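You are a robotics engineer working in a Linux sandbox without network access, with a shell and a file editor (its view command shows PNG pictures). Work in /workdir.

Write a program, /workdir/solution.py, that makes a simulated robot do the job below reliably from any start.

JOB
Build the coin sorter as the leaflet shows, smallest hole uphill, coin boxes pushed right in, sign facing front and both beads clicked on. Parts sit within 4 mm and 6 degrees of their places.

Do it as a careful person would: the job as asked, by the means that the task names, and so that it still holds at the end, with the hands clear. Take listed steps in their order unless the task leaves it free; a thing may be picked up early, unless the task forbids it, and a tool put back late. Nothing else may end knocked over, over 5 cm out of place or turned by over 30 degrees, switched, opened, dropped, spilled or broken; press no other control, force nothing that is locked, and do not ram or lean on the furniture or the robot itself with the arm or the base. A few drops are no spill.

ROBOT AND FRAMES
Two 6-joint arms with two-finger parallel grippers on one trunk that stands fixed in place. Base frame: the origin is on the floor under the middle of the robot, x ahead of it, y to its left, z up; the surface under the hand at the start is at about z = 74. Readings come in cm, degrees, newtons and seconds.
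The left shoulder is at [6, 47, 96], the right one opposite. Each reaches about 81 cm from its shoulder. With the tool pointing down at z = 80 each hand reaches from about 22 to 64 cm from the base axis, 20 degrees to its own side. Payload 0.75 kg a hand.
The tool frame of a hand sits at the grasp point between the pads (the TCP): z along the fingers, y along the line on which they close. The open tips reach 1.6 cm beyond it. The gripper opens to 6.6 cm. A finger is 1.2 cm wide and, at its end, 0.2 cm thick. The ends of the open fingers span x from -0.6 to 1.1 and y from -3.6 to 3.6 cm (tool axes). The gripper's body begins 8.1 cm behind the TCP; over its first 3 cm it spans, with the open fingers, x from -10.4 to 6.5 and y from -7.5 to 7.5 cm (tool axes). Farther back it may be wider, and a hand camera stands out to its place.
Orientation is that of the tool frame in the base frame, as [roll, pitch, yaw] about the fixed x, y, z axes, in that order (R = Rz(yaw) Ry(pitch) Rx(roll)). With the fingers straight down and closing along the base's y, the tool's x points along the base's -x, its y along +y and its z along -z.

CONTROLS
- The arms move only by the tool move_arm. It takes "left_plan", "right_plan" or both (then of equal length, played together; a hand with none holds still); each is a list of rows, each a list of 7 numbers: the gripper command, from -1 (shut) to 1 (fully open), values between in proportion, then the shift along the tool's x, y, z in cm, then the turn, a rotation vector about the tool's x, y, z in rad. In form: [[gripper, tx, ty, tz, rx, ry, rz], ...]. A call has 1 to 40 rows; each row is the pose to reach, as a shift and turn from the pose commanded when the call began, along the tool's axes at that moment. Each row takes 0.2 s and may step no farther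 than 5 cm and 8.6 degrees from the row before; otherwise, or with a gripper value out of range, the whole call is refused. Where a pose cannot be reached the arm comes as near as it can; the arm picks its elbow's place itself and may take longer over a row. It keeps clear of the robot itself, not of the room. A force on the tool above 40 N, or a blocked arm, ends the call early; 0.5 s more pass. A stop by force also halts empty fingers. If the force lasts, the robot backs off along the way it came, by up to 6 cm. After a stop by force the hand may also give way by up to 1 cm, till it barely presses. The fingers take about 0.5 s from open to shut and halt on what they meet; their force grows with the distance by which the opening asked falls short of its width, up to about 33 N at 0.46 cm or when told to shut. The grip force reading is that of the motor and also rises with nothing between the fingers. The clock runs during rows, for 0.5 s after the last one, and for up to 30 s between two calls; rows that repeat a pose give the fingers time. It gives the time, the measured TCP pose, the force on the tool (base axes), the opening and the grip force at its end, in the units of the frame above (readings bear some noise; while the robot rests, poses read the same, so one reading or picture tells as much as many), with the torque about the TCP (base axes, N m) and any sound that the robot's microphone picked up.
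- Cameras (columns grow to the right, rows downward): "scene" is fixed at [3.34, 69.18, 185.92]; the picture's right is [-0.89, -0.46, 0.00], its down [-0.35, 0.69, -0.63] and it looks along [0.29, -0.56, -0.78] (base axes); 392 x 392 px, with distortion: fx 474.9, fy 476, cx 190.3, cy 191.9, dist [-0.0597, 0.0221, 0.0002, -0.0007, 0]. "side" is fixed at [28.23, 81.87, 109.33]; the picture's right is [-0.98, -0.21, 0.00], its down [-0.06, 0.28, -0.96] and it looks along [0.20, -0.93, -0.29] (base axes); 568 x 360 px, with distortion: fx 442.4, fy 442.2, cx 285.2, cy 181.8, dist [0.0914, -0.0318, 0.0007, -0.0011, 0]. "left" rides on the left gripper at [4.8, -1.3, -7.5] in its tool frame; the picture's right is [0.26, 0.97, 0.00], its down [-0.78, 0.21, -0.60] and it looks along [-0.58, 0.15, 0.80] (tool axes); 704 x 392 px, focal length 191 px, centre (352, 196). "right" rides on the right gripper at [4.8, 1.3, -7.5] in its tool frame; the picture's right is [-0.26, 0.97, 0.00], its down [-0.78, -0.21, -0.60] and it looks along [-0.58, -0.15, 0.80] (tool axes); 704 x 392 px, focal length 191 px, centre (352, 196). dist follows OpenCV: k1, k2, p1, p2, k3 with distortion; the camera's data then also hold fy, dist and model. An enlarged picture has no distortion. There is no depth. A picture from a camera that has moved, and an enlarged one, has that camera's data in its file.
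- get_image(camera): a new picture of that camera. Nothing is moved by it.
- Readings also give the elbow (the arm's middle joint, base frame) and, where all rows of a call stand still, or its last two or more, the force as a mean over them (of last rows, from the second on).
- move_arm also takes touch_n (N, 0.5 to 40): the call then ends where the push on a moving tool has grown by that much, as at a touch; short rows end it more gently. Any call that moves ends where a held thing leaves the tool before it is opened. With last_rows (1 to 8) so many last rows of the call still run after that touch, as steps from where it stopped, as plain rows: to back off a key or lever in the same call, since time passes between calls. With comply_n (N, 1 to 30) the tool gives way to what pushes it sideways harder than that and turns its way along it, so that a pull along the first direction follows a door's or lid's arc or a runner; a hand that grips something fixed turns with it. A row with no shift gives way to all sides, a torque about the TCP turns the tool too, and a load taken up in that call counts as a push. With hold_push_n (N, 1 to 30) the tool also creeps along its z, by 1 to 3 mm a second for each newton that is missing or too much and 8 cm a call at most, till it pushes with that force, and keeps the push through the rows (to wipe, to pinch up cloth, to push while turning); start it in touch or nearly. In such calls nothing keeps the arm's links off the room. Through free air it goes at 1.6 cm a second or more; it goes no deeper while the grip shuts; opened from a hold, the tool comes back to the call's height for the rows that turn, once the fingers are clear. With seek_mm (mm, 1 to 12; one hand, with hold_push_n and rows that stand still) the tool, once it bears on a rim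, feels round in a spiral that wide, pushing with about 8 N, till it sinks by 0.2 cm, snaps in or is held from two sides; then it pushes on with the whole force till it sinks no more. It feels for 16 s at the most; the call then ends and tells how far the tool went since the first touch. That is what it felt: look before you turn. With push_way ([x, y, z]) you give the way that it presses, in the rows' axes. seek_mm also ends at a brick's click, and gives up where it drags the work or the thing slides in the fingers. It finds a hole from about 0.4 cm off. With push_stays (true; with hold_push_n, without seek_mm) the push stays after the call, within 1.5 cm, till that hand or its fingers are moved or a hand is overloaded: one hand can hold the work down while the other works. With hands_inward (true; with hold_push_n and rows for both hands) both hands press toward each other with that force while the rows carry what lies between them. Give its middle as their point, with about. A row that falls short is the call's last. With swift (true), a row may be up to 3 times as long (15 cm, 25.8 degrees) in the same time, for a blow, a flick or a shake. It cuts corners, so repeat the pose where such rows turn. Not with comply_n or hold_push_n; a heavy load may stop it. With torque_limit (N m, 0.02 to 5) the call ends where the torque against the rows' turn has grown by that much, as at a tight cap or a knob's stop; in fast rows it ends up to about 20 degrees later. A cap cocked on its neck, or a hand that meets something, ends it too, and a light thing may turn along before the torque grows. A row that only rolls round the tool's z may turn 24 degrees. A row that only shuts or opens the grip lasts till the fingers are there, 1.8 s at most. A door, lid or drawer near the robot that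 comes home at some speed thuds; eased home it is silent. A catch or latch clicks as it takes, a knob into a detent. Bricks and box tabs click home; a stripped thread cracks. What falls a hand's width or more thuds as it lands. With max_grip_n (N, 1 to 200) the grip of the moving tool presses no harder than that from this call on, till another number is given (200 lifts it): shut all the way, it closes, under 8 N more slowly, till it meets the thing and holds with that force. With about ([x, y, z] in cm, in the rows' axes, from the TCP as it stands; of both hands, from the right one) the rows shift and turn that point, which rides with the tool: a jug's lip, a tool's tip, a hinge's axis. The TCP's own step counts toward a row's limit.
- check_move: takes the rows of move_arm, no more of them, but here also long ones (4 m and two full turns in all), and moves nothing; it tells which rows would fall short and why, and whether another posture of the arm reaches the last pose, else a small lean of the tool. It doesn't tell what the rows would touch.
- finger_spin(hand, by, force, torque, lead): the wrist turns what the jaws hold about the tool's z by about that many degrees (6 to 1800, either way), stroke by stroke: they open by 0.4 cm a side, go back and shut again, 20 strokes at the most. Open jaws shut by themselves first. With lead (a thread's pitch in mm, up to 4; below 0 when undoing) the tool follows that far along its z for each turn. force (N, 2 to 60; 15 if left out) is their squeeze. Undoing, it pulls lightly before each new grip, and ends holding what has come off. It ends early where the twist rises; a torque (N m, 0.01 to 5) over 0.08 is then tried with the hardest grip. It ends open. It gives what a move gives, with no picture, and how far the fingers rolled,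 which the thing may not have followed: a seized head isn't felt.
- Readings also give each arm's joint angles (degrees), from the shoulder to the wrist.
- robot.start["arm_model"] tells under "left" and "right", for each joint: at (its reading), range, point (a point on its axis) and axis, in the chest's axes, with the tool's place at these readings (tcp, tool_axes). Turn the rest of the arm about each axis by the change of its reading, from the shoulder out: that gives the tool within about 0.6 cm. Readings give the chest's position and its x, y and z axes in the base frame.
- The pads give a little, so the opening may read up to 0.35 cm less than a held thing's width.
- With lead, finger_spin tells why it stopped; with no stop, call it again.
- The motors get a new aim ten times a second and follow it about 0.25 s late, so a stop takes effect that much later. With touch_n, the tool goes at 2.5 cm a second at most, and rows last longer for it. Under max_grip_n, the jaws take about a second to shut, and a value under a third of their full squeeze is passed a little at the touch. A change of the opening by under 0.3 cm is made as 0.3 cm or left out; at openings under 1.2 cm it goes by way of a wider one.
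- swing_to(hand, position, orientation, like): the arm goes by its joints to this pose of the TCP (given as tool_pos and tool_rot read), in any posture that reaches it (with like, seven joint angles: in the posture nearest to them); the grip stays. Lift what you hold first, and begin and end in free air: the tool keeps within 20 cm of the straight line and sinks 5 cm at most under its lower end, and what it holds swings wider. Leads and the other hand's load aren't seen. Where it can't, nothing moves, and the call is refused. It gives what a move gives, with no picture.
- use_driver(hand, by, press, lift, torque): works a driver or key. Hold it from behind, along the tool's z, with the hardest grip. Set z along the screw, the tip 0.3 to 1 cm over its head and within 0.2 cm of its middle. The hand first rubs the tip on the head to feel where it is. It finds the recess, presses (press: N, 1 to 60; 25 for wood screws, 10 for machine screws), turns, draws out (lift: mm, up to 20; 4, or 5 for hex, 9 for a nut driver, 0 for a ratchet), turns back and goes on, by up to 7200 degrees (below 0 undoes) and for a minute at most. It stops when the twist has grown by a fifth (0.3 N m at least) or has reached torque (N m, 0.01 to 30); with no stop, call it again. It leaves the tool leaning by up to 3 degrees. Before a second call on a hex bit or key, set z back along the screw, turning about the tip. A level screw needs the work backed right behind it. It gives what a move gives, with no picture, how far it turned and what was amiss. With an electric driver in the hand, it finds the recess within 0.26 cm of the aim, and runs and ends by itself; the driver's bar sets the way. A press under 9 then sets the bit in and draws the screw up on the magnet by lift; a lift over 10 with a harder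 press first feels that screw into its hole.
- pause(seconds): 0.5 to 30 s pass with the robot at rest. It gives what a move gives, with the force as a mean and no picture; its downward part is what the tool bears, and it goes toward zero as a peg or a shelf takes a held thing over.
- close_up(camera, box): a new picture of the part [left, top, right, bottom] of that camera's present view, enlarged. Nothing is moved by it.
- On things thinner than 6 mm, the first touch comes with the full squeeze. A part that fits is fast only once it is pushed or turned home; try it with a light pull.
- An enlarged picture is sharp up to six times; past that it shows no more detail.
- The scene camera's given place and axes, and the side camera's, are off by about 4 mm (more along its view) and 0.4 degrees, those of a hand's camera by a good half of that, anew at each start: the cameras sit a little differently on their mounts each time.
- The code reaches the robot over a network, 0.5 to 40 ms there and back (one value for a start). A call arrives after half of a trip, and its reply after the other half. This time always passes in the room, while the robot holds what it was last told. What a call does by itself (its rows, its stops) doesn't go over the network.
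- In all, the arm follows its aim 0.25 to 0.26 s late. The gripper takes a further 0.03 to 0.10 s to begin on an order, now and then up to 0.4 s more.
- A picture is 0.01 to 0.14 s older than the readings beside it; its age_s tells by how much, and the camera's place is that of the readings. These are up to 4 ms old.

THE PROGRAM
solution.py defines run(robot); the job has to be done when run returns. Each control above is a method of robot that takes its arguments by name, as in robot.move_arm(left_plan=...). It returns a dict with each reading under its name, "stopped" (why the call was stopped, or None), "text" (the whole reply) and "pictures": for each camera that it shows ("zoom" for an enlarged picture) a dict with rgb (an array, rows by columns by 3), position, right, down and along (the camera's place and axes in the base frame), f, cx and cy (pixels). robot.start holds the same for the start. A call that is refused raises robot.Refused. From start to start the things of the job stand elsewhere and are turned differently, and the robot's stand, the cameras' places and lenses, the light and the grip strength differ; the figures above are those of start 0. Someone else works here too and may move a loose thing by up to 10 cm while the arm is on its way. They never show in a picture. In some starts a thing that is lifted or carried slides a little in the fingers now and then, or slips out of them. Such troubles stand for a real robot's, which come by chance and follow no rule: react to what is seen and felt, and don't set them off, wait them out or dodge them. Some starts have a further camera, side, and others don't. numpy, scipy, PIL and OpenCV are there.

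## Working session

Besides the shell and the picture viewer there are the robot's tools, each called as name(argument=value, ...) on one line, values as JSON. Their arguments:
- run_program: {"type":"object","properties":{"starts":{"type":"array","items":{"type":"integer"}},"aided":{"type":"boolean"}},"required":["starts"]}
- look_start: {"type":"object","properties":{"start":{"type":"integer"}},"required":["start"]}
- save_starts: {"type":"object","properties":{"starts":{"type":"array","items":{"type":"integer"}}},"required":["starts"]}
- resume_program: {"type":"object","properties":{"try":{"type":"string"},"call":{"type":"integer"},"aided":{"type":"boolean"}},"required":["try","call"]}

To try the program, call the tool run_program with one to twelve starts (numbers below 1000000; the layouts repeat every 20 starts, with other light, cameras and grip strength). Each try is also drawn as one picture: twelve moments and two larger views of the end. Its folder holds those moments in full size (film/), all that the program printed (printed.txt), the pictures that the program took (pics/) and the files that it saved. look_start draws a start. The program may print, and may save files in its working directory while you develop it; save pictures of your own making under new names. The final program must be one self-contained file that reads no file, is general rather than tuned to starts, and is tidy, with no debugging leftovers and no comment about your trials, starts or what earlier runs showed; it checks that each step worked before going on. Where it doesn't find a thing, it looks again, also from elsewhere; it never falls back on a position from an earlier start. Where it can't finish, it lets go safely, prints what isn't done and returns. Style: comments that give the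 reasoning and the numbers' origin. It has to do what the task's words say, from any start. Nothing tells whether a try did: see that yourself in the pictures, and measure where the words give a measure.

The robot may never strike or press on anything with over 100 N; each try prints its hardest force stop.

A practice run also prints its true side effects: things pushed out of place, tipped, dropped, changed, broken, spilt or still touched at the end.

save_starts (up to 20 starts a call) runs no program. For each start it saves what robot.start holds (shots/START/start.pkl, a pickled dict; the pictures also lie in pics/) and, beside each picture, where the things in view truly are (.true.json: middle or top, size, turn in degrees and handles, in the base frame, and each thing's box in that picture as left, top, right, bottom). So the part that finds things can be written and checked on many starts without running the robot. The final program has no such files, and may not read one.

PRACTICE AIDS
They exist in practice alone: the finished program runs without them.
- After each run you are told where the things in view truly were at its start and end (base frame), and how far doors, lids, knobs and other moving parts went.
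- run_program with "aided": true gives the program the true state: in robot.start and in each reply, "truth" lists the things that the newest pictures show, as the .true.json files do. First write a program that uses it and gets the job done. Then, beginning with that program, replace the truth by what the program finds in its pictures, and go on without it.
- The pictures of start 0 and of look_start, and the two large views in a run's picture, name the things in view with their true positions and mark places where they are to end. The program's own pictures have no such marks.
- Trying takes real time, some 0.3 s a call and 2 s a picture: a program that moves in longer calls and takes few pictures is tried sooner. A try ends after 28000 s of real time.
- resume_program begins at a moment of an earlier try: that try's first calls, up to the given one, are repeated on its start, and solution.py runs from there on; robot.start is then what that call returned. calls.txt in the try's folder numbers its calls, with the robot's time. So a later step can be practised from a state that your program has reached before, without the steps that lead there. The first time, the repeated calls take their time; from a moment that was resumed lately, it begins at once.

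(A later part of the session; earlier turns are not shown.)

run_program(starts=[1,3,6,8,10,12,14,15])

```text
start 1: the program ran to its end; ended at 1487 s after 814 calls; force stops 0; side effects: none; picture: runs/030_start1/film.png
truly, at the start (base frame, cm): stop wall middle [47.6, -36.7, 77.7], turned -93.0 degrees; upright rib middle [66.0, 18.7, 81.0], turned -90.0 degrees; upright rib middle [66.0, 33.7, 80.5], turned -90.0 degrees; upright rib middle [66.0, 13.7, 80.1], turned -90.0 degrees; upright rib middle [66.0, 23.7, 79.6], turned -90.0 degrees; upright rib middle [66.0, 28.7, 79.6], turned -90.0 degrees; holed ramp middle [42.1, -36.4, 75.6], turned -93.0 degrees; side rail middle [63.0, -37.5, 80.0], turned -93.0 degrees; side rail middle [58.2, -37.3, 80.0], turned -93.0 degrees; coin slot block middle [43.2, 29.7, 75.6], turned 0.0 degrees; coin box middle [53.7, 20.3, 76.1], turned -90.0 degrees; coin box middle [53.7, 33.9, 76.1], turned -90.0 degrees; coin box middle [53.7, 13.5, 76.1], turned -90.0 degrees; coin box middle [53.7, 27.1, 76.1], turned -90.0 degrees; sign post middle [68.4, -32.8, 84.1], turned -93.0 degrees; sign post middle [67.8, -42.8, 84.1], turned -93.0 degrees
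truly, at the end (base frame, cm): stop wall middle [54.5, -9.0, 77.5], turned -92.0 degrees; upright rib middle [49.8, 1.7, 80.8], turned -92.0 degrees; upright rib middle [49.6, -3.6, 80.3], turned -92.0 degrees; upright rib middle [49.4, -8.7, 79.9], turned -92.0 degrees; upright rib middle [49.2, -13.9, 79.4], turned -92.0 degrees; upright rib middle [49.0, -19.1, 79.4], turned -92.0 degrees; holed ramp middle [49.5, -7.1, 85.2], turned -92.0 degrees; side rail middle [46.5, -7.8, 84.9], turned -92.0 degrees; side rail middle [52.3, -8.0, 84.9], turned -92.0 degrees; coin slot block middle [49.9, 1.8, 90.0], turned 88.0 degrees; coin box middle [53.8, 20.3, 76.1], turned -90.0 degrees; coin box middle [53.8, 33.9, 76.1], turned -90.0 degrees; coin box middle [48.7, -11.2, 77.4], turned -92.0 degrees; coin box middle [49.0, -1.0, 77.4], turned -92.0 degrees; sign post middle [68.3, -32.9, 84.1], turned -93.0 degrees; sign post middle [67.7, -42.8, 84.1], turned -93.0 degrees
Mishap: the blue box is not where it was.
Mishap: the blue box is not where it was.
Mishap: the blue box is not where it was.
Mishap: the blue box is not where it was.
Mishap: the blue box is not where it was.
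Mishap: the blue box is not where it was.
TROUBLE the blue box could not be brought to its place
Not done: blue box, yellow box, red box, left post, right post, sign, right bead, left bead.

start 3: the program ran to its end; ended at 2737 s after 1624 calls; force stops 6, the hardest at 41 N; side effects: none; picture: runs/030_start3/film.png
truly, at the start (base frame, cm): stop wall middle [48.0, -35.7, 77.7], turned -90.0 degrees; upright rib middle [66.0, 18.7, 81.0], turned -90.0 degrees; upright rib middle [66.0, 33.7, 80.5], turned -90.0 degrees; upright rib middle [66.0, 13.7, 80.1], turned -90.0 degrees; upright rib middle [66.0, 23.7, 79.6], turned -90.0 degrees; upright rib middle [66.0, 28.7, 79.6], turned -90.0 degrees; holed ramp middle [42.5, -35.7, 75.6], turned -90.0 degrees; side rail middle [63.4, -35.7, 80.0], turned -90.0 degrees; side rail middle [58.6, -35.7, 80.0], turned -90.0 degrees; coin slot block middle [43.2, 29.7, 75.6], turned 0.0 degrees; coin box middle [53.7, 20.3, 76.1], turned -90.0 degrees; coin box middle [53.7, 33.9, 76.1], turned -90.0 degrees; coin box middle [53.7, 13.5, 76.1], turned -90.0 degrees; coin box middle [53.7, 27.1, 76.1], turned -90.0 degrees; sign post middle [68.5, -30.7, 84.1], turned -90.0 degrees; sign post middle [68.5, -40.7, 84.1], turned -90.0 degrees
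truly, at the end (base frame, cm): stop wall middle [54.5, -8.6, 77.5], turned -92.0 degrees; upright rib middle [49.7, 1.9, 80.8], turned -92.0 degrees; upright rib middle [49.6, -3.3, 80.3], turned -92.0 degrees; upright rib middle [49.4, -8.5, 79.9], turned -92.0 degrees; upright rib middle [49.3, -13.7, 79.4], turned -92.0 degrees; upright rib middle [49.1, -18.9, 79.4], turned -92.0 degrees; holed ramp middle [49.4, -6.9, 85.2], turned -91.0 degrees; side rail middle [46.6, -7.6, 84.9], turned -92.0 degrees; side rail middle [52.4, -7.7, 84.9], turned -92.0 degrees; coin slot block middle [49.7, 2.0, 90.0], turned 88.0 degrees; coin box middle [49.0, -0.8, 77.4], turned -92.0 degrees; coin box middle [48.9, -5.9, 77.4], turned -92.0 degrees; coin box middle [48.7, -11.2, 77.4], turned -92.0 degrees; coin box middle [48.6, -16.3, 77.4], turned -92.0 degrees; sign post middle [56.1, -16.2, 85.4], turned -77.0 degrees; sign post middle [56.6, -1.2, 85.4], turned -74.0 degrees
Mishap: the left arm was stopped: stopped in row 4 (left hand): the force on the tool passed its limit at 40 N (the readings are from after the stop); the commanded pose is now the measured one.
Mishap: the left arm was stopped: stopped in row 4 (left hand): the force on the tool passed its limit at 40 N (the readings are from after the stop); the commanded pose is now the measured one.
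Mishap: the left arm was stopped: stopped in row 3 (left hand): the force on the tool passed its limit at 40 N (the readings are from after the stop); the commanded pose is now the measured one.
Mishap: the left arm was stopped: stopped in row 4 (left hand): the force on the tool passed its limit at 40 N (the readings are from after the stop); the commanded pose is now the measured one.
Mishap: the left arm was stopped: stopped in row 1 (left hand): the force on the tool passed its limit at 40 N (the readings are from after the stop); the commanded pose is now the measured one.
Mishap: the left arm was stopped: stopped in row 3 (left hand): the force on the tool passed its limit at 41 N (the readings are from after the stop); the commanded pose is now the measured one.
TROUBLE the left bead could not be brought to its place
Not done: left bead.

start 6: the program ran to its end; ended at 2092 s after 1176 calls; force stops 0; side effects: none; picture: runs/030_start6/film.png
truly, at the start (base frame, cm): stop wall middle [38.0, -35.7, 77.7], turned -90.0 degrees; upright rib middle [56.0, 18.7, 81.0], turned -90.0 degrees; upright rib middle [56.0, 33.7, 80.5], turned -90.0 degrees; upright rib middle [56.0, 13.7, 80.1], turned -90.0 degrees; upright rib middle [56.0, 23.7, 79.6], turned -90.0 degrees; upright rib middle [56.0, 28.7, 79.6], turned -90.0 degrees; holed ramp middle [32.5, -35.7, 75.6], turned -90.0 degrees; side rail middle [53.4, -35.7, 80.0], turned -90.0 degrees; side rail middle [48.6, -35.7, 80.0], turned -90.0 degrees; coin slot block middle [33.2, 29.7, 75.6], turned 0.0 degrees; coin box middle [43.7, 20.3, 76.1], turned -90.0 degrees; coin box middle [43.7, 33.9, 76.1], turned -90.0 degrees; coin box middle [43.7, 13.5, 76.1], turned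 -90.0 degrees; coin box middle [43.7, 27.1, 76.1], turned -90.0 degrees; sign post middle [58.5, -30.7, 84.1], turned -90.0 degrees; sign post middle [58.5, -40.7, 84.1], turned -90.0 degrees
truly, at the end (base frame, cm): stop wall middle [53.7, -5.8, 77.5], turned -90.0 degrees; upright rib middle [48.5, 4.5, 80.8], turned -91.0 degrees; upright rib middle [48.6, -0.7, 80.3], turned -90.0 degrees; upright rib middle [48.6, -5.9, 79.9], turned -89.0 degrees; upright rib middle [48.6, -11.1, 79.4], turned -90.0 degrees; upright rib middle [48.6, -16.3, 79.4], turned -89.0 degrees; holed ramp middle [48.6, -4.3, 85.2], turned -89.0 degrees; side rail middle [45.7, -5.1, 84.9], turned -90.0 degrees; side rail middle [51.5, -5.0, 84.9], turned -90.0 degrees; coin slot block middle [48.5, 4.8, 90.0], turned 90.0 degrees; coin box middle [47.9, 1.8, 77.4], turned -90.0 degrees; coin box middle [48.0, -3.3, 77.4], turned -90.0 degrees; coin box middle [47.9, -8.4, 77.4], turned -90.0 degrees; coin box middle [48.0, -13.5, 77.4], turned -90.0 degrees; sign post middle [55.5, -13.4, 85.4], turned -135.0 degrees; sign post middle [55.5, 1.6, 85.4], turned -88.0 degrees
The coin sorter is built.

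start 8: the program ran to its end; ended at 1325 s after 751 calls; force stops 0; side effects: none; picture: runs/030_start8/film.png
truly, at the start (base frame, cm): stop wall middle [43.0, -40.7, 77.7], turned -90.0 degrees; upright rib middle [61.0, 13.7, 81.0], turned -90.0 degrees; upright rib middle [61.0, 28.7, 80.5], turned -90.0 degrees; upright rib middle [61.0, 8.7, 80.1], turned -90.0 degrees; upright rib middle [61.0, 18.7, 79.6], turned -90.0 degrees; upright rib middle [61.0, 23.7, 79.6], turned -90.0 degrees; holed ramp middle [37.5, -40.7, 75.6], turned -90.0 degrees; side rail middle [58.4, -40.7, 80.0], turned -90.0 degrees; side rail middle [53.6, -40.7, 80.0], turned -90.0 degrees; coin slot block middle [38.2, 24.7, 75.6], turned 0.0 degrees; coin box middle [48.7, 15.3, 76.1], turned -90.0 degrees; coin box middle [48.7, 28.9, 76.1], turned -90.0 degrees; coin box middle [48.7, 8.5, 76.1], turned -90.0 degrees; coin box middle [48.7, 22.1, 76.1], turned -90.0 degrees; sign post middle [63.5, -35.7, 84.1], turned -90.0 degrees; sign post middle [63.5, -45.7, 84.1], turned -90.0 degrees
truly, at the end (base frame, cm): stop wall middle [53.7, -11.1, 77.5], turned -90.0 degrees; upright rib middle [48.7, -0.6, 80.8], turned -91.0 degrees; upright rib middle [48.7, -5.9, 80.4], turned -90.0 degrees; upright rib middle [48.6, -11.0, 79.9], turned -91.0 degrees; upright rib middle [48.6, -16.2, 79.4], turned -90.0 degrees; upright rib middle [48.5, -21.4, 79.4], turned -90.0 degrees; holed ramp middle [48.6, -9.5, 85.2], turned -91.0 degrees; side rail middle [45.7, -10.1, 84.9], turned -90.0 degrees; side rail middle [51.5, -10.2, 84.9], turned -90.0 degrees; coin slot block middle [48.7, -0.4, 90.0], turned 90.0 degrees; coin box middle [48.9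, 15.2, 76.1], turned -90.0 degrees; coin box middle [48.9, 28.8, 76.1], turned -90.0 degrees; coin box middle [48.0, -13.6, 77.4], turned -91.0 degrees; coin box middle [48.0, -3.3, 77.4], turned -90.0 degrees; sign post middle [63.6, -35.7, 84.1], turned -90.0 degrees; sign post middle [63.6, -45.7, 84.1], turned -90.0 degrees
Mishap: the blue box is not where it was.
Mishap: the blue box is not where it was.
Mishap: the blue box is not where it was.
Mishap: the blue box is not where it was.
Mishap: the blue box is not where it was.
Mishap: the blue box is not where it was.
TROUBLE the blue box could not be brought to its place
Not done: blue box, yellow box, red box, left post, right post, sign, right bead, left bead.

start 10: the program ran to its end; ended at 2474 s after 1377 calls; force stops 0; side effects: none; picture: runs/030_start10/film.png
truly, at the start (base frame, cm): stop wall middle [38.4, -41.5, 77.7], turned -84.0 degrees; upright rib middle [56.0, 13.7, 81.0], turned -90.0 degrees; upright rib middle [56.0, 28.7, 80.5], turned -90.0 degrees; upright rib middle [56.0, 8.7, 80.1], turned -90.0 degrees; upright rib middle [56.0, 18.7, 79.6], turned -90.0 degrees; upright rib middle [56.0, 23.7, 79.6], turned -90.0 degrees; holed ramp middle [32.9, -42.0, 75.6], turned -84.0 degrees; side rail middle [53.7, -40.0, 80.0], turned -84.0 degrees; side rail middle [48.9, -40.4, 80.0], turned -84.0 degrees; coin slot block middle [33.2, 24.7, 75.6], turned 0.0 degrees; coin box middle [43.7, 15.3, 76.1], turned -90.0 degrees; coin box middle [43.7, 28.9, 76.1], turned -90.0 degrees; coin box middle [43.7, 8.5, 76.1], turned -90.0 degrees; coin box middle [43.7, 22.1, 76.1], turned -90.0 degrees; sign post middle [58.3, -34.5, 84.1], turned -84.0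 degrees; sign post middle [59.3, -44.4, 84.1], turned -84.0 degrees
truly, at the end (base frame, cm): stop wall middle [53.8, -11.0, 77.5], turned -90.0 degrees; upright rib middle [48.9, -0.5, 80.8], turned -90.0 degrees; upright rib middle [48.8, -5.8, 80.3], turned -90.0 degrees; upright rib middle [48.8, -11.0, 79.9], turned -91.0 degrees; upright rib middle [48.7, -16.2, 79.4], turned -90.0 degrees; upright rib middle [48.6, -21.4, 79.4], turned -90.0 degrees; holed ramp middle [48.7, -9.4, 85.2], turned -90.0 degrees; side rail middle [45.9, -10.1, 84.9], turned -91.0 degrees; side rail middle [51.7, -10.1, 84.9], turned -91.0 degrees; coin slot block middle [48.8, -0.4, 90.0], turned 89.0 degrees; coin box middle [48.2, -3.3, 77.4], turned -90.0 degrees; coin box middle [48.1, -8.3, 77.4], turned -90.0 degrees; coin box middle [48.0, -13.5, 77.4], turned -91.0 degrees; coin box middle [48.0, -18.7, 77.4], turned -91.0 degrees; sign post middle [55.6, -18.5, 85.4], turned -133.0 degrees; sign post middle [55.6, -3.5, 85.4], turned -105.0 degrees
The coin sorter is built.

start 12: the program ran to its end; ended at 3759 s after 2284 calls; force stops 6, the hardest at 40 N; side effects: none; picture: runs/030_start12/film.png
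truly, at the start (base frame, cm): stop wall middle [32.7, -42.9, 77.7], turned -88.0 degrees; upright rib middle [51.0, 13.7, 81.0], turned -90.0 degrees; upright rib middle [51.0, 28.7, 80.5], turned -90.0 degrees; upright rib middle [51.0, 8.7, 80.1], turned -90.0 degrees; upright rib middle [51.0, 18.7, 79.6], turned -90.0 degrees; upright rib middle [51.0, 23.7, 79.6], turned -90.0 degrees; holed ramp middle [27.2, -43.0, 75.6], turned -88.0 degrees; side rail middle [48.1, -42.4, 80.0], turned -88.0 degrees; side rail middle [43.3, -42.6, 80.0], turned -88.0 degrees; coin slot block middle [28.2, 24.7, 75.6], turned 0.0 degrees; coin box middle [38.7, 15.3, 76.1], turned -90.0 degrees; coin box middle [38.7, 28.9, 76.1], turned -90.0 degrees; coin box middle [38.7, 8.5, 76.1], turned -90.0 degrees; coin box middle [38.7, 22.1, 76.1], turned -90.0 degrees; sign post middle [53.0, -37.3, 84.1], turned -88.0 degrees; sign post middle [53.3, -47.3, 84.1], turned -88.0 degrees
truly, at the end (base frame, cm): stop wall middle [52.9, -11.0, 77.5], turned -91.0 degrees; upright rib middle [48.0, -0.5, 80.8], turned -92.0 degrees; upright rib middle [47.9, -5.7, 80.3], turned -90.0 degrees; upright rib middle [47.9, -10.9, 79.9], turned -91.0 degrees; upright rib middle [47.8, -16.1, 79.4], turned -91.0 degrees; upright rib middle [47.7, -21.4, 79.4], turned -91.0 degrees; holed ramp middle [47.8, -9.4, 85.2], turned -91.0 degrees; side rail middle [45.0, -10.0, 84.9], turned -91.0 degrees; side rail middle [50.8, -10.1, 84.9], turned -91.0 degrees; coin slot block middle [48.0, -0.4, 90.0], turned 89.0 degrees; coin box middle [47.3, -3.2, 77.4], turned -91.0 degrees; coin box middle [47.2, -8.3, 77.4], turned -91.0 degrees; coin box middle [47.1, -13.6, 77.4], turned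 -91.0 degrees; coin box middle [47.0, -18.8, 77.4], turned -91.0 degrees; sign post middle [54.6, -18.5, 85.4], turned -140.0 degrees; sign post middle [54.8, -3.5, 85.4], turned -77.0 degrees
Mishap: the sign does not sit right.
Mishap: the sign does not go in.
Mishap: the right arm was stopped: stopped in row 4 (right hand): the force on the tool passed its limit at 40 N (the readings are from after the stop); the commanded pose is now the measured one.
Mishap: the right arm was stopped: stopped in row 3 (right hand): the force on the tool passed its limit at 40 N (the readings are from after the stop); the commanded pose is now the measured one.
Mishap: the right arm was stopped: stopped in row 2 (right hand): the force on the tool passed its limit at 40 N (the readings are from after the stop); the commanded pose is now the measured one.
Mishap: the right arm was stopped: stopped in row 3 (right hand): the force on the tool passed its limit at 40 N (the readings are from after the stop); the commanded pose is now the measured one.
Mishap: the right arm was stopped: stopped in row 2 (right hand): the force on the tool passed its limit at 40 N (the readings are from after the stop); the commanded pose is now the measured one.
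Mishap: the right arm was stopped: stopped in row 3 (right hand): the force on the tool passed its limit at 40 N (the readings are from after the stop); the commanded pose is now the measured one.
TROUBLE the right bead could not be brought to its place
Not done: right bead, left bead.

start 14: the program ran to its end; ended at 48 s after 27 calls; force stops 0; side effects: none; picture: runs/030_start14/film.png
truly, at the start (base frame, cm): stop wall middle [32.5, -37.2, 77.7], turned -91.0 degrees; upright rib middle [51.0, 18.7, 81.0], turned -90.0 degrees; upright rib middle [51.0, 33.7, 80.5], turned -90.0 degrees; upright rib middle [51.0, 13.7, 80.1], turned -90.0 degrees; upright rib middle [51.0, 23.7, 79.6], turned -90.0 degrees; upright rib middle [51.0, 28.7, 79.6], turned -90.0 degrees; holed ramp middle [27.0, -37.1, 75.6], turned -91.0 degrees; side rail middle [47.9, -37.5, 80.0], turned -91.0 degrees; side rail middle [43.1, -37.4, 80.0], turned -91.0 degrees; coin slot block middle [28.2, 29.7, 75.6], turned 0.0 degrees; coin box middle [38.7, 20.3, 76.1], turned -90.0 degrees; coin box middle [38.7, 33.9, 76.1], turned -90.0 degrees; coin box middle [38.7, 13.5, 76.1], turned -90.0 degrees; coin box middle [38.7, 27.1, 76.1], turned -90.0 degrees; sign post middle [53.1, -32.6, 84.1], turned -91.0 degrees; sign post middle [52.9, -42.5, 84.1], turned -91.0 degrees
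truly, at the end (base frame, cm): stop wall middle [32.5, -37.2, 77.7], turned -91.0 degrees; upright rib middle [51.0, 18.7, 81.0], turned -90.0 degrees; upright rib middle [51.0, 33.7, 80.5], turned -90.0 degrees; upright rib middle [51.0, 13.7, 80.1], turned -90.0 degrees; upright rib middle [51.0, 23.7, 79.6], turned -90.0 degrees; upright rib middle [51.0, 28.7, 79.6], turned -90.0 degrees; holed ramp middle [27.0, -37.1, 75.6], turned -91.0 degrees; side rail middle [47.9, -37.5, 80.0], turned -91.0 degrees; side rail middle [43.1, -37.4, 80.0], turned -91.0 degrees; coin slot block middle [28.2, 29.7, 75.6], turned 0.0 degrees; coin box middle [38.7, 20.3, 76.1], turned -90.0 degrees; coin box middle [38.7, 33.9, 76.1], turned -90.0 degrees; coin box middle [38.7, 13.5, 76.1], turned -90.0 degrees; coin box middle [38.7, 27.1, 76.1], turned -90.0 degrees; sign post middle [53.1, -32.6, 84.1], turned -91.0 degrees; sign post middle [52.9, -42.5, 84.1], turned -91.0 degrees
TROUBLE the right tray was not found
Not done: stop wall, rib 5, rib 4, rib 3, rib 2, rib 1, ramp, back rail, front rail, slot block, green box, blue box, yellow box, red box, left post, right post, sign, right bead, left bead.

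start 15: the program ran to its end; ended at 1374 s after 751 calls; force stops 0; side effects: none; picture: runs/030_start15/film.png
truly, at the start (base frame, cm): stop wall middle [42.5, -42.1, 77.7], turned -92.0 degrees; upright rib middle [61.0, 13.7, 81.0], turned -90.0 degrees; upright rib middle [61.0, 28.7, 80.5], turned -90.0 degrees; upright rib middle [61.0, 8.7, 80.1], turned -90.0 degrees; upright rib middle [61.0, 18.7, 79.6], turned -90.0 degrees; upright rib middle [61.0, 23.7, 79.6], turned -90.0 degrees; holed ramp middle [37.0, -41.9, 75.6], turned -92.0 degrees; side rail middle [57.9, -42.8, 80.0], turned -92.0 degrees; side rail middle [53.1, -42.6, 80.0], turned -92.0 degrees; coin slot block middle [38.2, 24.7, 75.6], turned 0.0 degrees; coin box middle [48.7, 15.3, 76.1], turned -90.0 degrees; coin box middle [48.7, 28.9, 76.1], turned -90.0 degrees; coin box middle [48.7, 8.5, 76.1], turned -90.0 degrees; coin box middle [48.7, 22.1, 76.1], turned -90.0 degrees; sign post middle [63.2, -38.0, 84.1], turned -92.0 degrees; sign post middle [62.7, -48.0, 84.1], turned -92.0 degrees
truly, at the end (base frame, cm): stop wall middle [53.7, -11.2, 77.5], turned -91.0 degrees; upright rib middle [48.9, -0.7, 80.8], turned -92.0 degrees; upright rib middle [48.8, -5.9, 80.3], turned -91.0 degrees; upright rib middle [48.6, -11.1, 79.9], turned -92.0 degrees; upright rib middle [48.5, -16.3, 79.4], turned -91.0 degrees; upright rib middle [48.4, -21.5, 79.4], turned -92.0 degrees; holed ramp middle [48.6, -9.6, 85.2], turned -92.0 degrees; side rail middle [45.8, -10.2, 84.9], turned -92.0 degrees; side rail middle [51.6, -10.3, 84.9], turned -92.0 degrees; coin slot block middle [48.9, -0.5, 90.0], turned 88.0 degrees; coin box middle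 [48.6, 15.4, 76.1], turned -90.0 degrees; coin box middle [48.5, 29.0, 76.1], turned -90.0 degrees; coin box middle [48.0, -13.6, 77.4], turned -91.0 degrees; coin box middle [48.2, -3.2, 77.4], turned -91.0 degrees; sign post middle [63.1, -38.0, 84.1], turned -92.0 degrees; sign post middle [62.6, -48.0, 84.1], turned -92.0 degrees
Mishap: the blue box is not where it was.
Mishap: the blue box is not where it was.
Mishap: the blue box is not where it was.
Mishap: the blue box is not where it was.
Mishap: the blue box is not where it was.
Mishap: the blue box is not where it was.
TROUBLE the blue box could not be brought to its place
Not done: blue box, yellow box, red box, left post, right post, sign, right bead, left bead.
```

```bash
cd /workdir; python3 dev/s.py 030 | sed 's/the .\{4,5\} arm was stopped[^]!]*/STOP /g' | cut -c1-520; echo; cat runs/030_start14/log.txt | cut -c1-160; grep -B3 -m2 'blue box is not' runs/030_start8/log.txt runs/030_start1/log.txt runs/030_start15/log.txt -h | cut -c1-200
```

```text
030_start1 [740 clock 1328 cpu 205] rib4Lx2 rib3Lx2 rib2Lx2 bluboxR[!!the blue box is not where it was.] bluboxR[!!the blue box is not where it was.] bluboxR[!!the blue box is not where it was.] bluboxR[!!the blue box is not where it was.] bluboxR[!!the blue box is not where it was.] bluboxR[!!the blue box is not where it was., !!the blue box could not be brought to its place, Not done: blue box, yellow box, red box,]
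030_start10 [1363 clock 2432 cpu 348] stowalRx3 rib4Rx4 rib3Rx2 rib2Lx4[slide#150(0.6,0.0,-1), slide#162(-0.7,-0.4,1), slide#166(0.7,0.4,-0)] froraiR[slide#226(0.2,0.7,2)] lefposRx5 lefbeaR[The coin sorter is built.]
030_start12 [2013 clock 3316 cpu 574] stowalRx4 rib5Lx2[slide#54(-0.2,-0.5,-1)] rib5Rx2 rib4Lx3 rib2L[slide#161(0.4,-0.4,-0)] lefposRx4 rigposRx6 sigRx8[slide#558(0.2,-0.2,-6), dbt#588, !!the sign does not sit right.] sigRx12[slide#601(-0.3,0.4,-0), !!the sign does not go in., slide#679(0.3,-0.5,0)] rigbeaRx6[2065 [stopped in row 4 (right hand): the force on the tool passed its limit at 40 N , !!STOP !!STOP !!STOP !!STOP !!STOP !!STOP !!the right bead could not be brought to its place, dbt#774, Not done: right bead
030_start14 [] start[!!the right tray was not found, Not done: stop wall, rib 5, rib 4, rib 3]
030_start15 [677 clock 1212 cpu 184] rib2Lx2 bluboxR[!!the blue box is not where it was.] bluboxR[!!the blue box is not where it was.] bluboxR[!!the blue box is not where it was.] bluboxR[!!the blue box is not where it was.] bluboxR[!!the blue box is not where it was.] bluboxR[!!the blue box is not where it was., !!the blue box could not be brought to its place, Not done: blue box, yellow box, red box,]
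030_start3 [1346 clock 2256 cpu 427] rib1L[slide#134(0.5,0.2,-2)] redboxL[slide#337(-0.0,0.1,3)] rigposRx4 sigRx6[slide#453(0.1,-0.1,-4)] rigbeaL[dbt#490, slide#493(-0.2,0.1,-22), dbt#495] lefbeaLx7[1390 [stopped in row 4 (left hand): the force on the tool passed its limit at 40 N (, !!STOP !!STOP !!STOP !!STOP !!STOP !!STOP !!the left bead could not be brought to its place, Not done: left bead.]
030_start6 [1162 clock 2050 cpu 317] stowalRx2 rib1Lx2 rigbeaRx3 lefbeaL[The coin sorter is built.]
030_start8 [677 clock 1165 cpu 178] rib4L[slide#62(-0.3,0.4,2)] rib2L[slide#122(0.2,-0.5,-1)] bluboxR[!!the blue box is not where it was.] bluboxR[!!the blue box is not where it was.] bluboxR[!!the blue box is not where it was.] bluboxR[!!the blue box is not where it was.] bluboxR[!!the blue box is not where it was.] bluboxR[!!the blue box is not where it was., !!the blue box could not be brought to its place, Not done: blue box, yellow box, red box,]

camera [-0.13 -0.4  0.08 -0.1 -0.03 0.12] (np.float64(0.9487720163699758), np.float64(288.0))
camera [-0.17 -0.04 0.23 0.16 -0.1 -0.12] (np.float64(0.9083783394118975), np.float64(325.0))
  #0 find right tray 0.39/567 right t[-0.28 4.29 -0.  0.  0.  -2.95] right h[ 0.33 -0.07 0.73 1.48 -6.55 -1.18]
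  #1 find right tray 0.32/547 right t[ 7.55 7.25 0.  0.  0.  -4.33] right h[-0.82 -0.13 -1.52 0.21 -8.54 -1.11]
  #2 find right tray 0.36/556 right t[-3.05 4.55 -0.  0.  0.  -1.14] right h[ 0.08 -0.08 0.72 0.95 -3.11 -0.37]
  #3 find right tray 0.38/542 right t[-3.37 3.55 0.  0.  -0.  -3.54] right h[-0.48 -0.1 -0.77 0.14 2.54 -0.95]
TROUBLE the right tray was not found
Not done: stop wall, rib 5, rib 4, rib 3, rib 2, rib 1, ramp, back rail, front rail, slot block, green box, blue box, yellow box, red box, left post, right post
== blue box right lean 40 [-5.5  0.   1.7] to [ 0.25 -7.8   0.  ]
  #276 bearing 0.83/882 right h[ 0.03 0.03 -0.07 0.08 0.17 0.03] board[ 0.01 -0.  -0.  0.  -0.  0.01]
  #277 locate blue box 0.84/867 right h[ 0.  0.01 0.  0.03 -0.03 0.02] blue bo[ 0.01 -0.03 0.01 -0.31 -0.13 -0.48] blue box 0.81/169
Mishap: the blue box is not where it was.
--
== blue box right lean 40 [-5.5  0.   1.7] to [ 0.25 -7.8   0.  ]
  #280 bearing 0.80/933 right h[ 0.04 -0.14 -0.03 0.  -0.1 -0.12] board[ 0.01 0.03 0.  -0.  0.  -0.06]
  #281 locate blue box 0.83/917 right h[-0.01 0.  -0.01 0.02 0.09 0.03] blue bo[ 0.02 -0.06 0.04 -1.25 -0.07 -0.34] blue box 0.80/176
Mishap: the blue box is not where it was.
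--
== blue box right lean 45 [-5.5  0.   1.7] to [ 0.25 -7.8   0.  ]
  #292 bearing 0.81/922 right h[-0.03 0.02 -0.  0.13 0.2 -0.02] board[-0.  -0.  -0.  0.  -0.  0.01]
  #293 locate blue box 0.84/901 right h[ 0.01 0.02 0.01 0.06 -0.07 0.04] blue bo[ 0.04 -0.01 -0.  -0.  -0.02 -0.6 ] blue box 0.84/166
Mishap: the blue box is not where it was.
--
== blue box right lean 45 [-5.5  0.   1.7] to [ 0.25 -7.8   0.  ]
  #296 bearing 0.81/952 right h[ 0.15 -0.02 -0.15 -0.16 0.07 -0.26] board[ 0.05 0.  -0.  0.  0.  -0.13]
  #297 locate blue box 0.82/960 right h[ 0.01 0.01 0.  0.05 -0.07 0.01] blue bo[ 0.02 -0.06 0.01 -1.17 0.04 -0.44] blue box 0.81/185
Mishap: the blue box is not where it was.
--
== blue box right lean 40 [-5.5  0.   1.7] to [ 0.25 -7.8   0.  ]
  #281 bearing 0.77/866 right h[-0.09 0.04 0.04 0.12 0.61 -0.06] board[-0.02 -0.01 -0.  0.  -0.  0.03]
  #282 locate blue box 0.79/855 right h[ 0.01 0.01 0.  0.05 -0.1  0.03] blue bo[-0.04 -0.02 0.01 -0.16 0.16 -0.69] blue box 0.78/169
Mishap: the blue box is not where it was.
--
== blue box right lean 40 [-5.5  0.   1.7] to [ 0.25 -7.8   0.  ]
  #285 bearing 0.75/899 right h[-0.14 -0.23 0.03 -0.05 0.36 -0.11] board[-0.03 0.05 -0.  -0.  -0.  -0.07]
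  #286 locate blue box 0.79/897 right h[-0.02 0.01 0.  0.02 0.14 0.01] blue bo[-0.04 -0.03 -0.01 -1.1  0.28 -0.35] blue box 0.79/177
Mishap: the blue box is not where it was.
```

```bash
cd /workdir; awk '/== right bead/{f=1} f' runs/030_start3/log.txt | grep -e '^press' -e '^==' -e TEXT -e '^ in' -e settled | cut -c1-110 | head -42; echo; awk '/== right bead/{f=1} f' runs/030_start12/log.txt | grep -e '^press' -e '^==' -e TEXT -e '^ in' -e settled | cut -c1-110 | head -18; grep -h -B1 -A1 'heard: snap' runs/02[89]*/log.txt runs/030*/log.txt | grep -A1 TEXT | grep press | cut -c1-100
```

```text
== right bead left lean 50 [0.  0.  1.1] to [ 0.   11.8  15.54]
settled [-0.04 -0.01 -0.  ]
 in 0.0 [-0.01 -0.01 -0.03]
== right bead right lean 50 [0.  0.  1.1] to [ 6.9  -7.5  18.18]
settled [-0.04  0.04 -0.1 ]
 in 0.82 [-0.02  0.02 -0.06]
 in 0.62 [-0.04 -0.06 -0.05]
   TEXT 1342 ['heard: snap']
press 6 [-0.02 0.12 -0.21 0.47 0.31 -0.2 ] force [-5.6, -0.6, 11.5] 1.67
== left bead left lean 50 [0.  0.  1.1] to [ 6.9   7.5  18.18]
settled [ 0.01 -0.05 -0.06]
 in 0.82 [0.08 0.   0.25]
 in 0.62 [ 0.06 -0.   -0.  ]
press 6 [ 0.06 0.  -0.12 -0.38 0.06 0.38] force [-5.0, 4.2, 12.1] 1.67
press 8 [ 0.06 -0.05 -0.35 -0.35 0.21 0.31] force [4.4, -1.8, 16.9] 1.67
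press 10 [-0.  -0.02 -0.79 -0.27 0.88 0.6 ] force [-2.5, 2.9, 17.2] 1.6
press 12 [-0.04 -0.05 -0.81 -0.21 0.78 0.35] force [-4.7, 2.2, 19.5] 1.56
press 14 [-0.01 -0.05 -0.83 -0.42 1.14 0.59] force [-11.8, 9.2, 21.9] 1.56
press 16 [ 0.  -0.05 -0.85 -0.42 1.14 0.59] force [-7.7, 7.2, 25.4] 1.56
press 18 [ 0.04 -0.05 -0.88 -0.44 1.19 0.82] force [-0.2, 1.0, 32.6] 1.56
press 20 [ 0.05 -0.08 -0.88 -0.6  1.03 0.47] force [1.4, -0.3, 35.6] 1.56
   TEXT 1390 ['stopped in row 4 (left hand): the force on the tool passed its limit at 40 N (the readings are 
settled [-0.01  0.03  0.13]
 in 0.82 [ 0.07 -0.05 -0.01]
 in 0.62 [-0.06 -0.14  0.19]
press 6 [-0.  0.01 -0.09 -0.15 0.5  0.28] force [4.9, -3.0, 16.7] 1.56
press 8 [ 0.04 -0.01 -0.11 -0.33 0.42 0.38] force [1.9, 0.3, 19.5] 1.56
press 10 [ 0.06 -0.01 -0.13 -0.38 0.52 0.41] force [-6.8, 6.1, 21.1] 1.56
press 12 [ 0.02 -0.02 -0.15 -0.47 0.67 0.36] force [-10.1, 7.2, 24.6] 1.56
press 14 [ 0.05 -0.03 -0.17 -0.53 0.77 0.4 ] force [-12.4, 9.8, 25.9] 1.56
press 16 [ 0.09 0.  -0.2 -0.66 1.02 0.81] force [-6.5, 7.0, 29.4] 1.56
press 18 [ 0.09 -0.03 -0.21 -0.73 0.93 0.68] force [-4.1, 4.1, 34.7] 1.56
   TEXT 1423 ['stopped in row 4 (left hand): the force on the tool passed its limit at 40 N (the readings are 
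settled [-0.02 -0.04  0.  ]
 in 0.82 [-0.07 -0.06 -0.18]
 in 0.62 [-0.09  0.01  0.02]
press 6 [ 0.03 -0.01 -0.2 -0.27 0.26 0.19] force [-1.1, 1.4, 15.0] 1.56
press 8 [ 0.08 0.03 -0.23 -0.34 0.63 0.61] force [-7.0, 4.6, 15.0] 1.56
press 10 [ 0.12 0.02 -0.27 -0.51 0.95 1.02] force [-4.0, 3.5, 20.2] 1.56
press 12 [ 0.13 -0.02 -0.3 -0.58 0.85 0.9 ] force [-5.5, 5.7, 23.5] 1.56
press 14 [ 0.17 -0.01 -0.35 -0.65 0.98 1.15] force [-12.8, 9.7, 24.4] 1.56
press 16 [ 0.2 -0.01 -0.39 -0.94 1.46 1.4 ] force [-6.3, 6.9, 28.6] 1.56

== right bead right lean 50 [0.  0.  1.1] to [ 6.9  -7.5  18.18]
settled [ 0.03 -0.06 -0.02]
 in 0.82 [-0.07  0.01  0.08]
 in 0.62 [-0.08  0.    0.03]
press 6 [-0.03 0.08 -0.11 0.23 0.35 -0.16] force [-2.0, -1.3, 13.0] 1.66
press 8 [-0.03 0.09 -0.13 0.28 0.47 -0.21] force [0.3, -1.1, 16.2] 1.66
press 10 [-0.03 0.07 -0.78 0.01 1.15 -0.22] force [1.8, 0.7, 14.6] 1.59
press 12 [-0.06 0.09 -0.82 0.18 1.08 -0.12] force [-1.7, -0.2, 18.1] 1.59
press 14 [-0.05 0.1 -0.83 0.4  1.37 -0.55] force [4.9, 0.0, 24.3] 1.59
press 16 [-0.07 0.1 -0.85 0.45 1.49 -0.6 ] force [-3.5, -1.6, 25.3] 1.59
press 18 [-0.07 0.09 -0.87 0.59 1.8 -0.72] force [-9.1, -4.2, 26.2] 1.59
press 20 [-0.06 0.1 -0.86 0.56 1.75 -0.8 ] force [-5.8, -3.2, 31.0] 1.59
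press 22 [-0.05 0.1 -0.87 0.71 1.83 -0.75] force [-4.7, -2.0, 33.5] 1.59
press 24 [-0.04 0.1 -0.89 0.9  2.04 -1.05] force [-7.0, -4.2, 35.7] 1.59
   TEXT 2065 ['stopped in row 4 (right hand): the force on the tool passed its limit at 40 N (the readings are
settled [-0.03 -0.01  0.02]
 in 0.82 [ 0.02 -0.06  0.08]
 in 0.62 [ 0.02 -0.02  0.27]
press 14 [-0.11 0.14 -0.9  0.09 1.14 0.12] force [-11.7, -4.2, 19.8] 1.72
press 12 [ 0.02 -0.01 -0.42 -0.08 0.59 0.28] force [-14.4, 10.9, 18.5] 1.65
press 6 [-0.02 0.04 -0.2  0.43 0.47 -0.51] force [-6.7, -1.8, 13.2] 1.67
press 6 [ 0.01 0.02 -0.19 0.07 0.27 -0.2 ] force [0.3, 1.0, 15.1] 1.67
press 6 [-0.01 0.02 -0.2  0.17 0.48 -0.28] force [-2.4, -2.0, 13.2] 1.7
press 6 [ 0.05 -0.04 -0.18 -0.  -0.  -0. ] force [-8.3, 7.8, 10.8] 1.68
press 14 [-0.01 0.15 -0.52 0.8  0.63 -0.46] force [2.9, 0.0, 25.1] 1.67
press 6 [-0.08 -0.08 -0.4  0.16 0.62 -0.45] force [-9.1, -6.0, 11.0] 1.67
press 6 [ 0.03 0.1 -0.21 0.47 0.57 -0.46] force [-3.1, -0.8, 12.0] 1.7
press 6 [ 0.02 -0.05 -0.21 0.08 -0.37 -0.02] force [4.8, 3.6, 16.7] 1.7
press 6 [-0.02 0.12 -0.21 0.47 0.31 -0.2 ] force [-5.6, -0.6, 11.5] 1.67
press 20 [-0.09 0.09 -0.77 1.02 2.09 -0.91] force [-6.8, -4.7, 32.4] 1.7
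press 16 [ 0.11 -0.05 -0.7  0.16 0.41 0.18] force [-1.5, 3.1, 28.7] 1.7
```

```bash
cd /workdir && ls src dev exp && wc -l src/*.py
```

```text
dev:
b.sh
build.py
ends.py
feas.py
feas2.py
left.json
left_cams.pkl
lib.py
lib0.py
m_base.py
m_box.py
m_box2.py
m_left.py
m_right.py
mont.py
ov.py
p.sh
plot.py
rect.py
right.json
right_cams.pkl
right_cams2.pkl
s.py
t1.py
t10.py
t2.py
t3.py
t4.py
t5.py
t6.py
t7.py
t8.py
t9.py
view0.py
why.py
why2.py

exp:
_st.py
e1.py
e2.py
e3.py
e4.py
e5.py
e6.py
hooks.py
raw.py

src:
10_geom.py
20_shapes.py
30_vision.py
40_chain.py
45_arm.py
48_kit.py
50_scene.py
60_steps.py
70_work.py
90_run.py
   184 src/10_geom.py
   151 src/20_shapes.py
   396 src/30_vision.py
    62 src/40_chain.py
   242 src/45_arm.py
   126 src/48_kit.py
   287 src/50_scene.py
   126 src/60_steps.py
   408 src/70_work.py
     9 src/90_run.py
  1991 total
```

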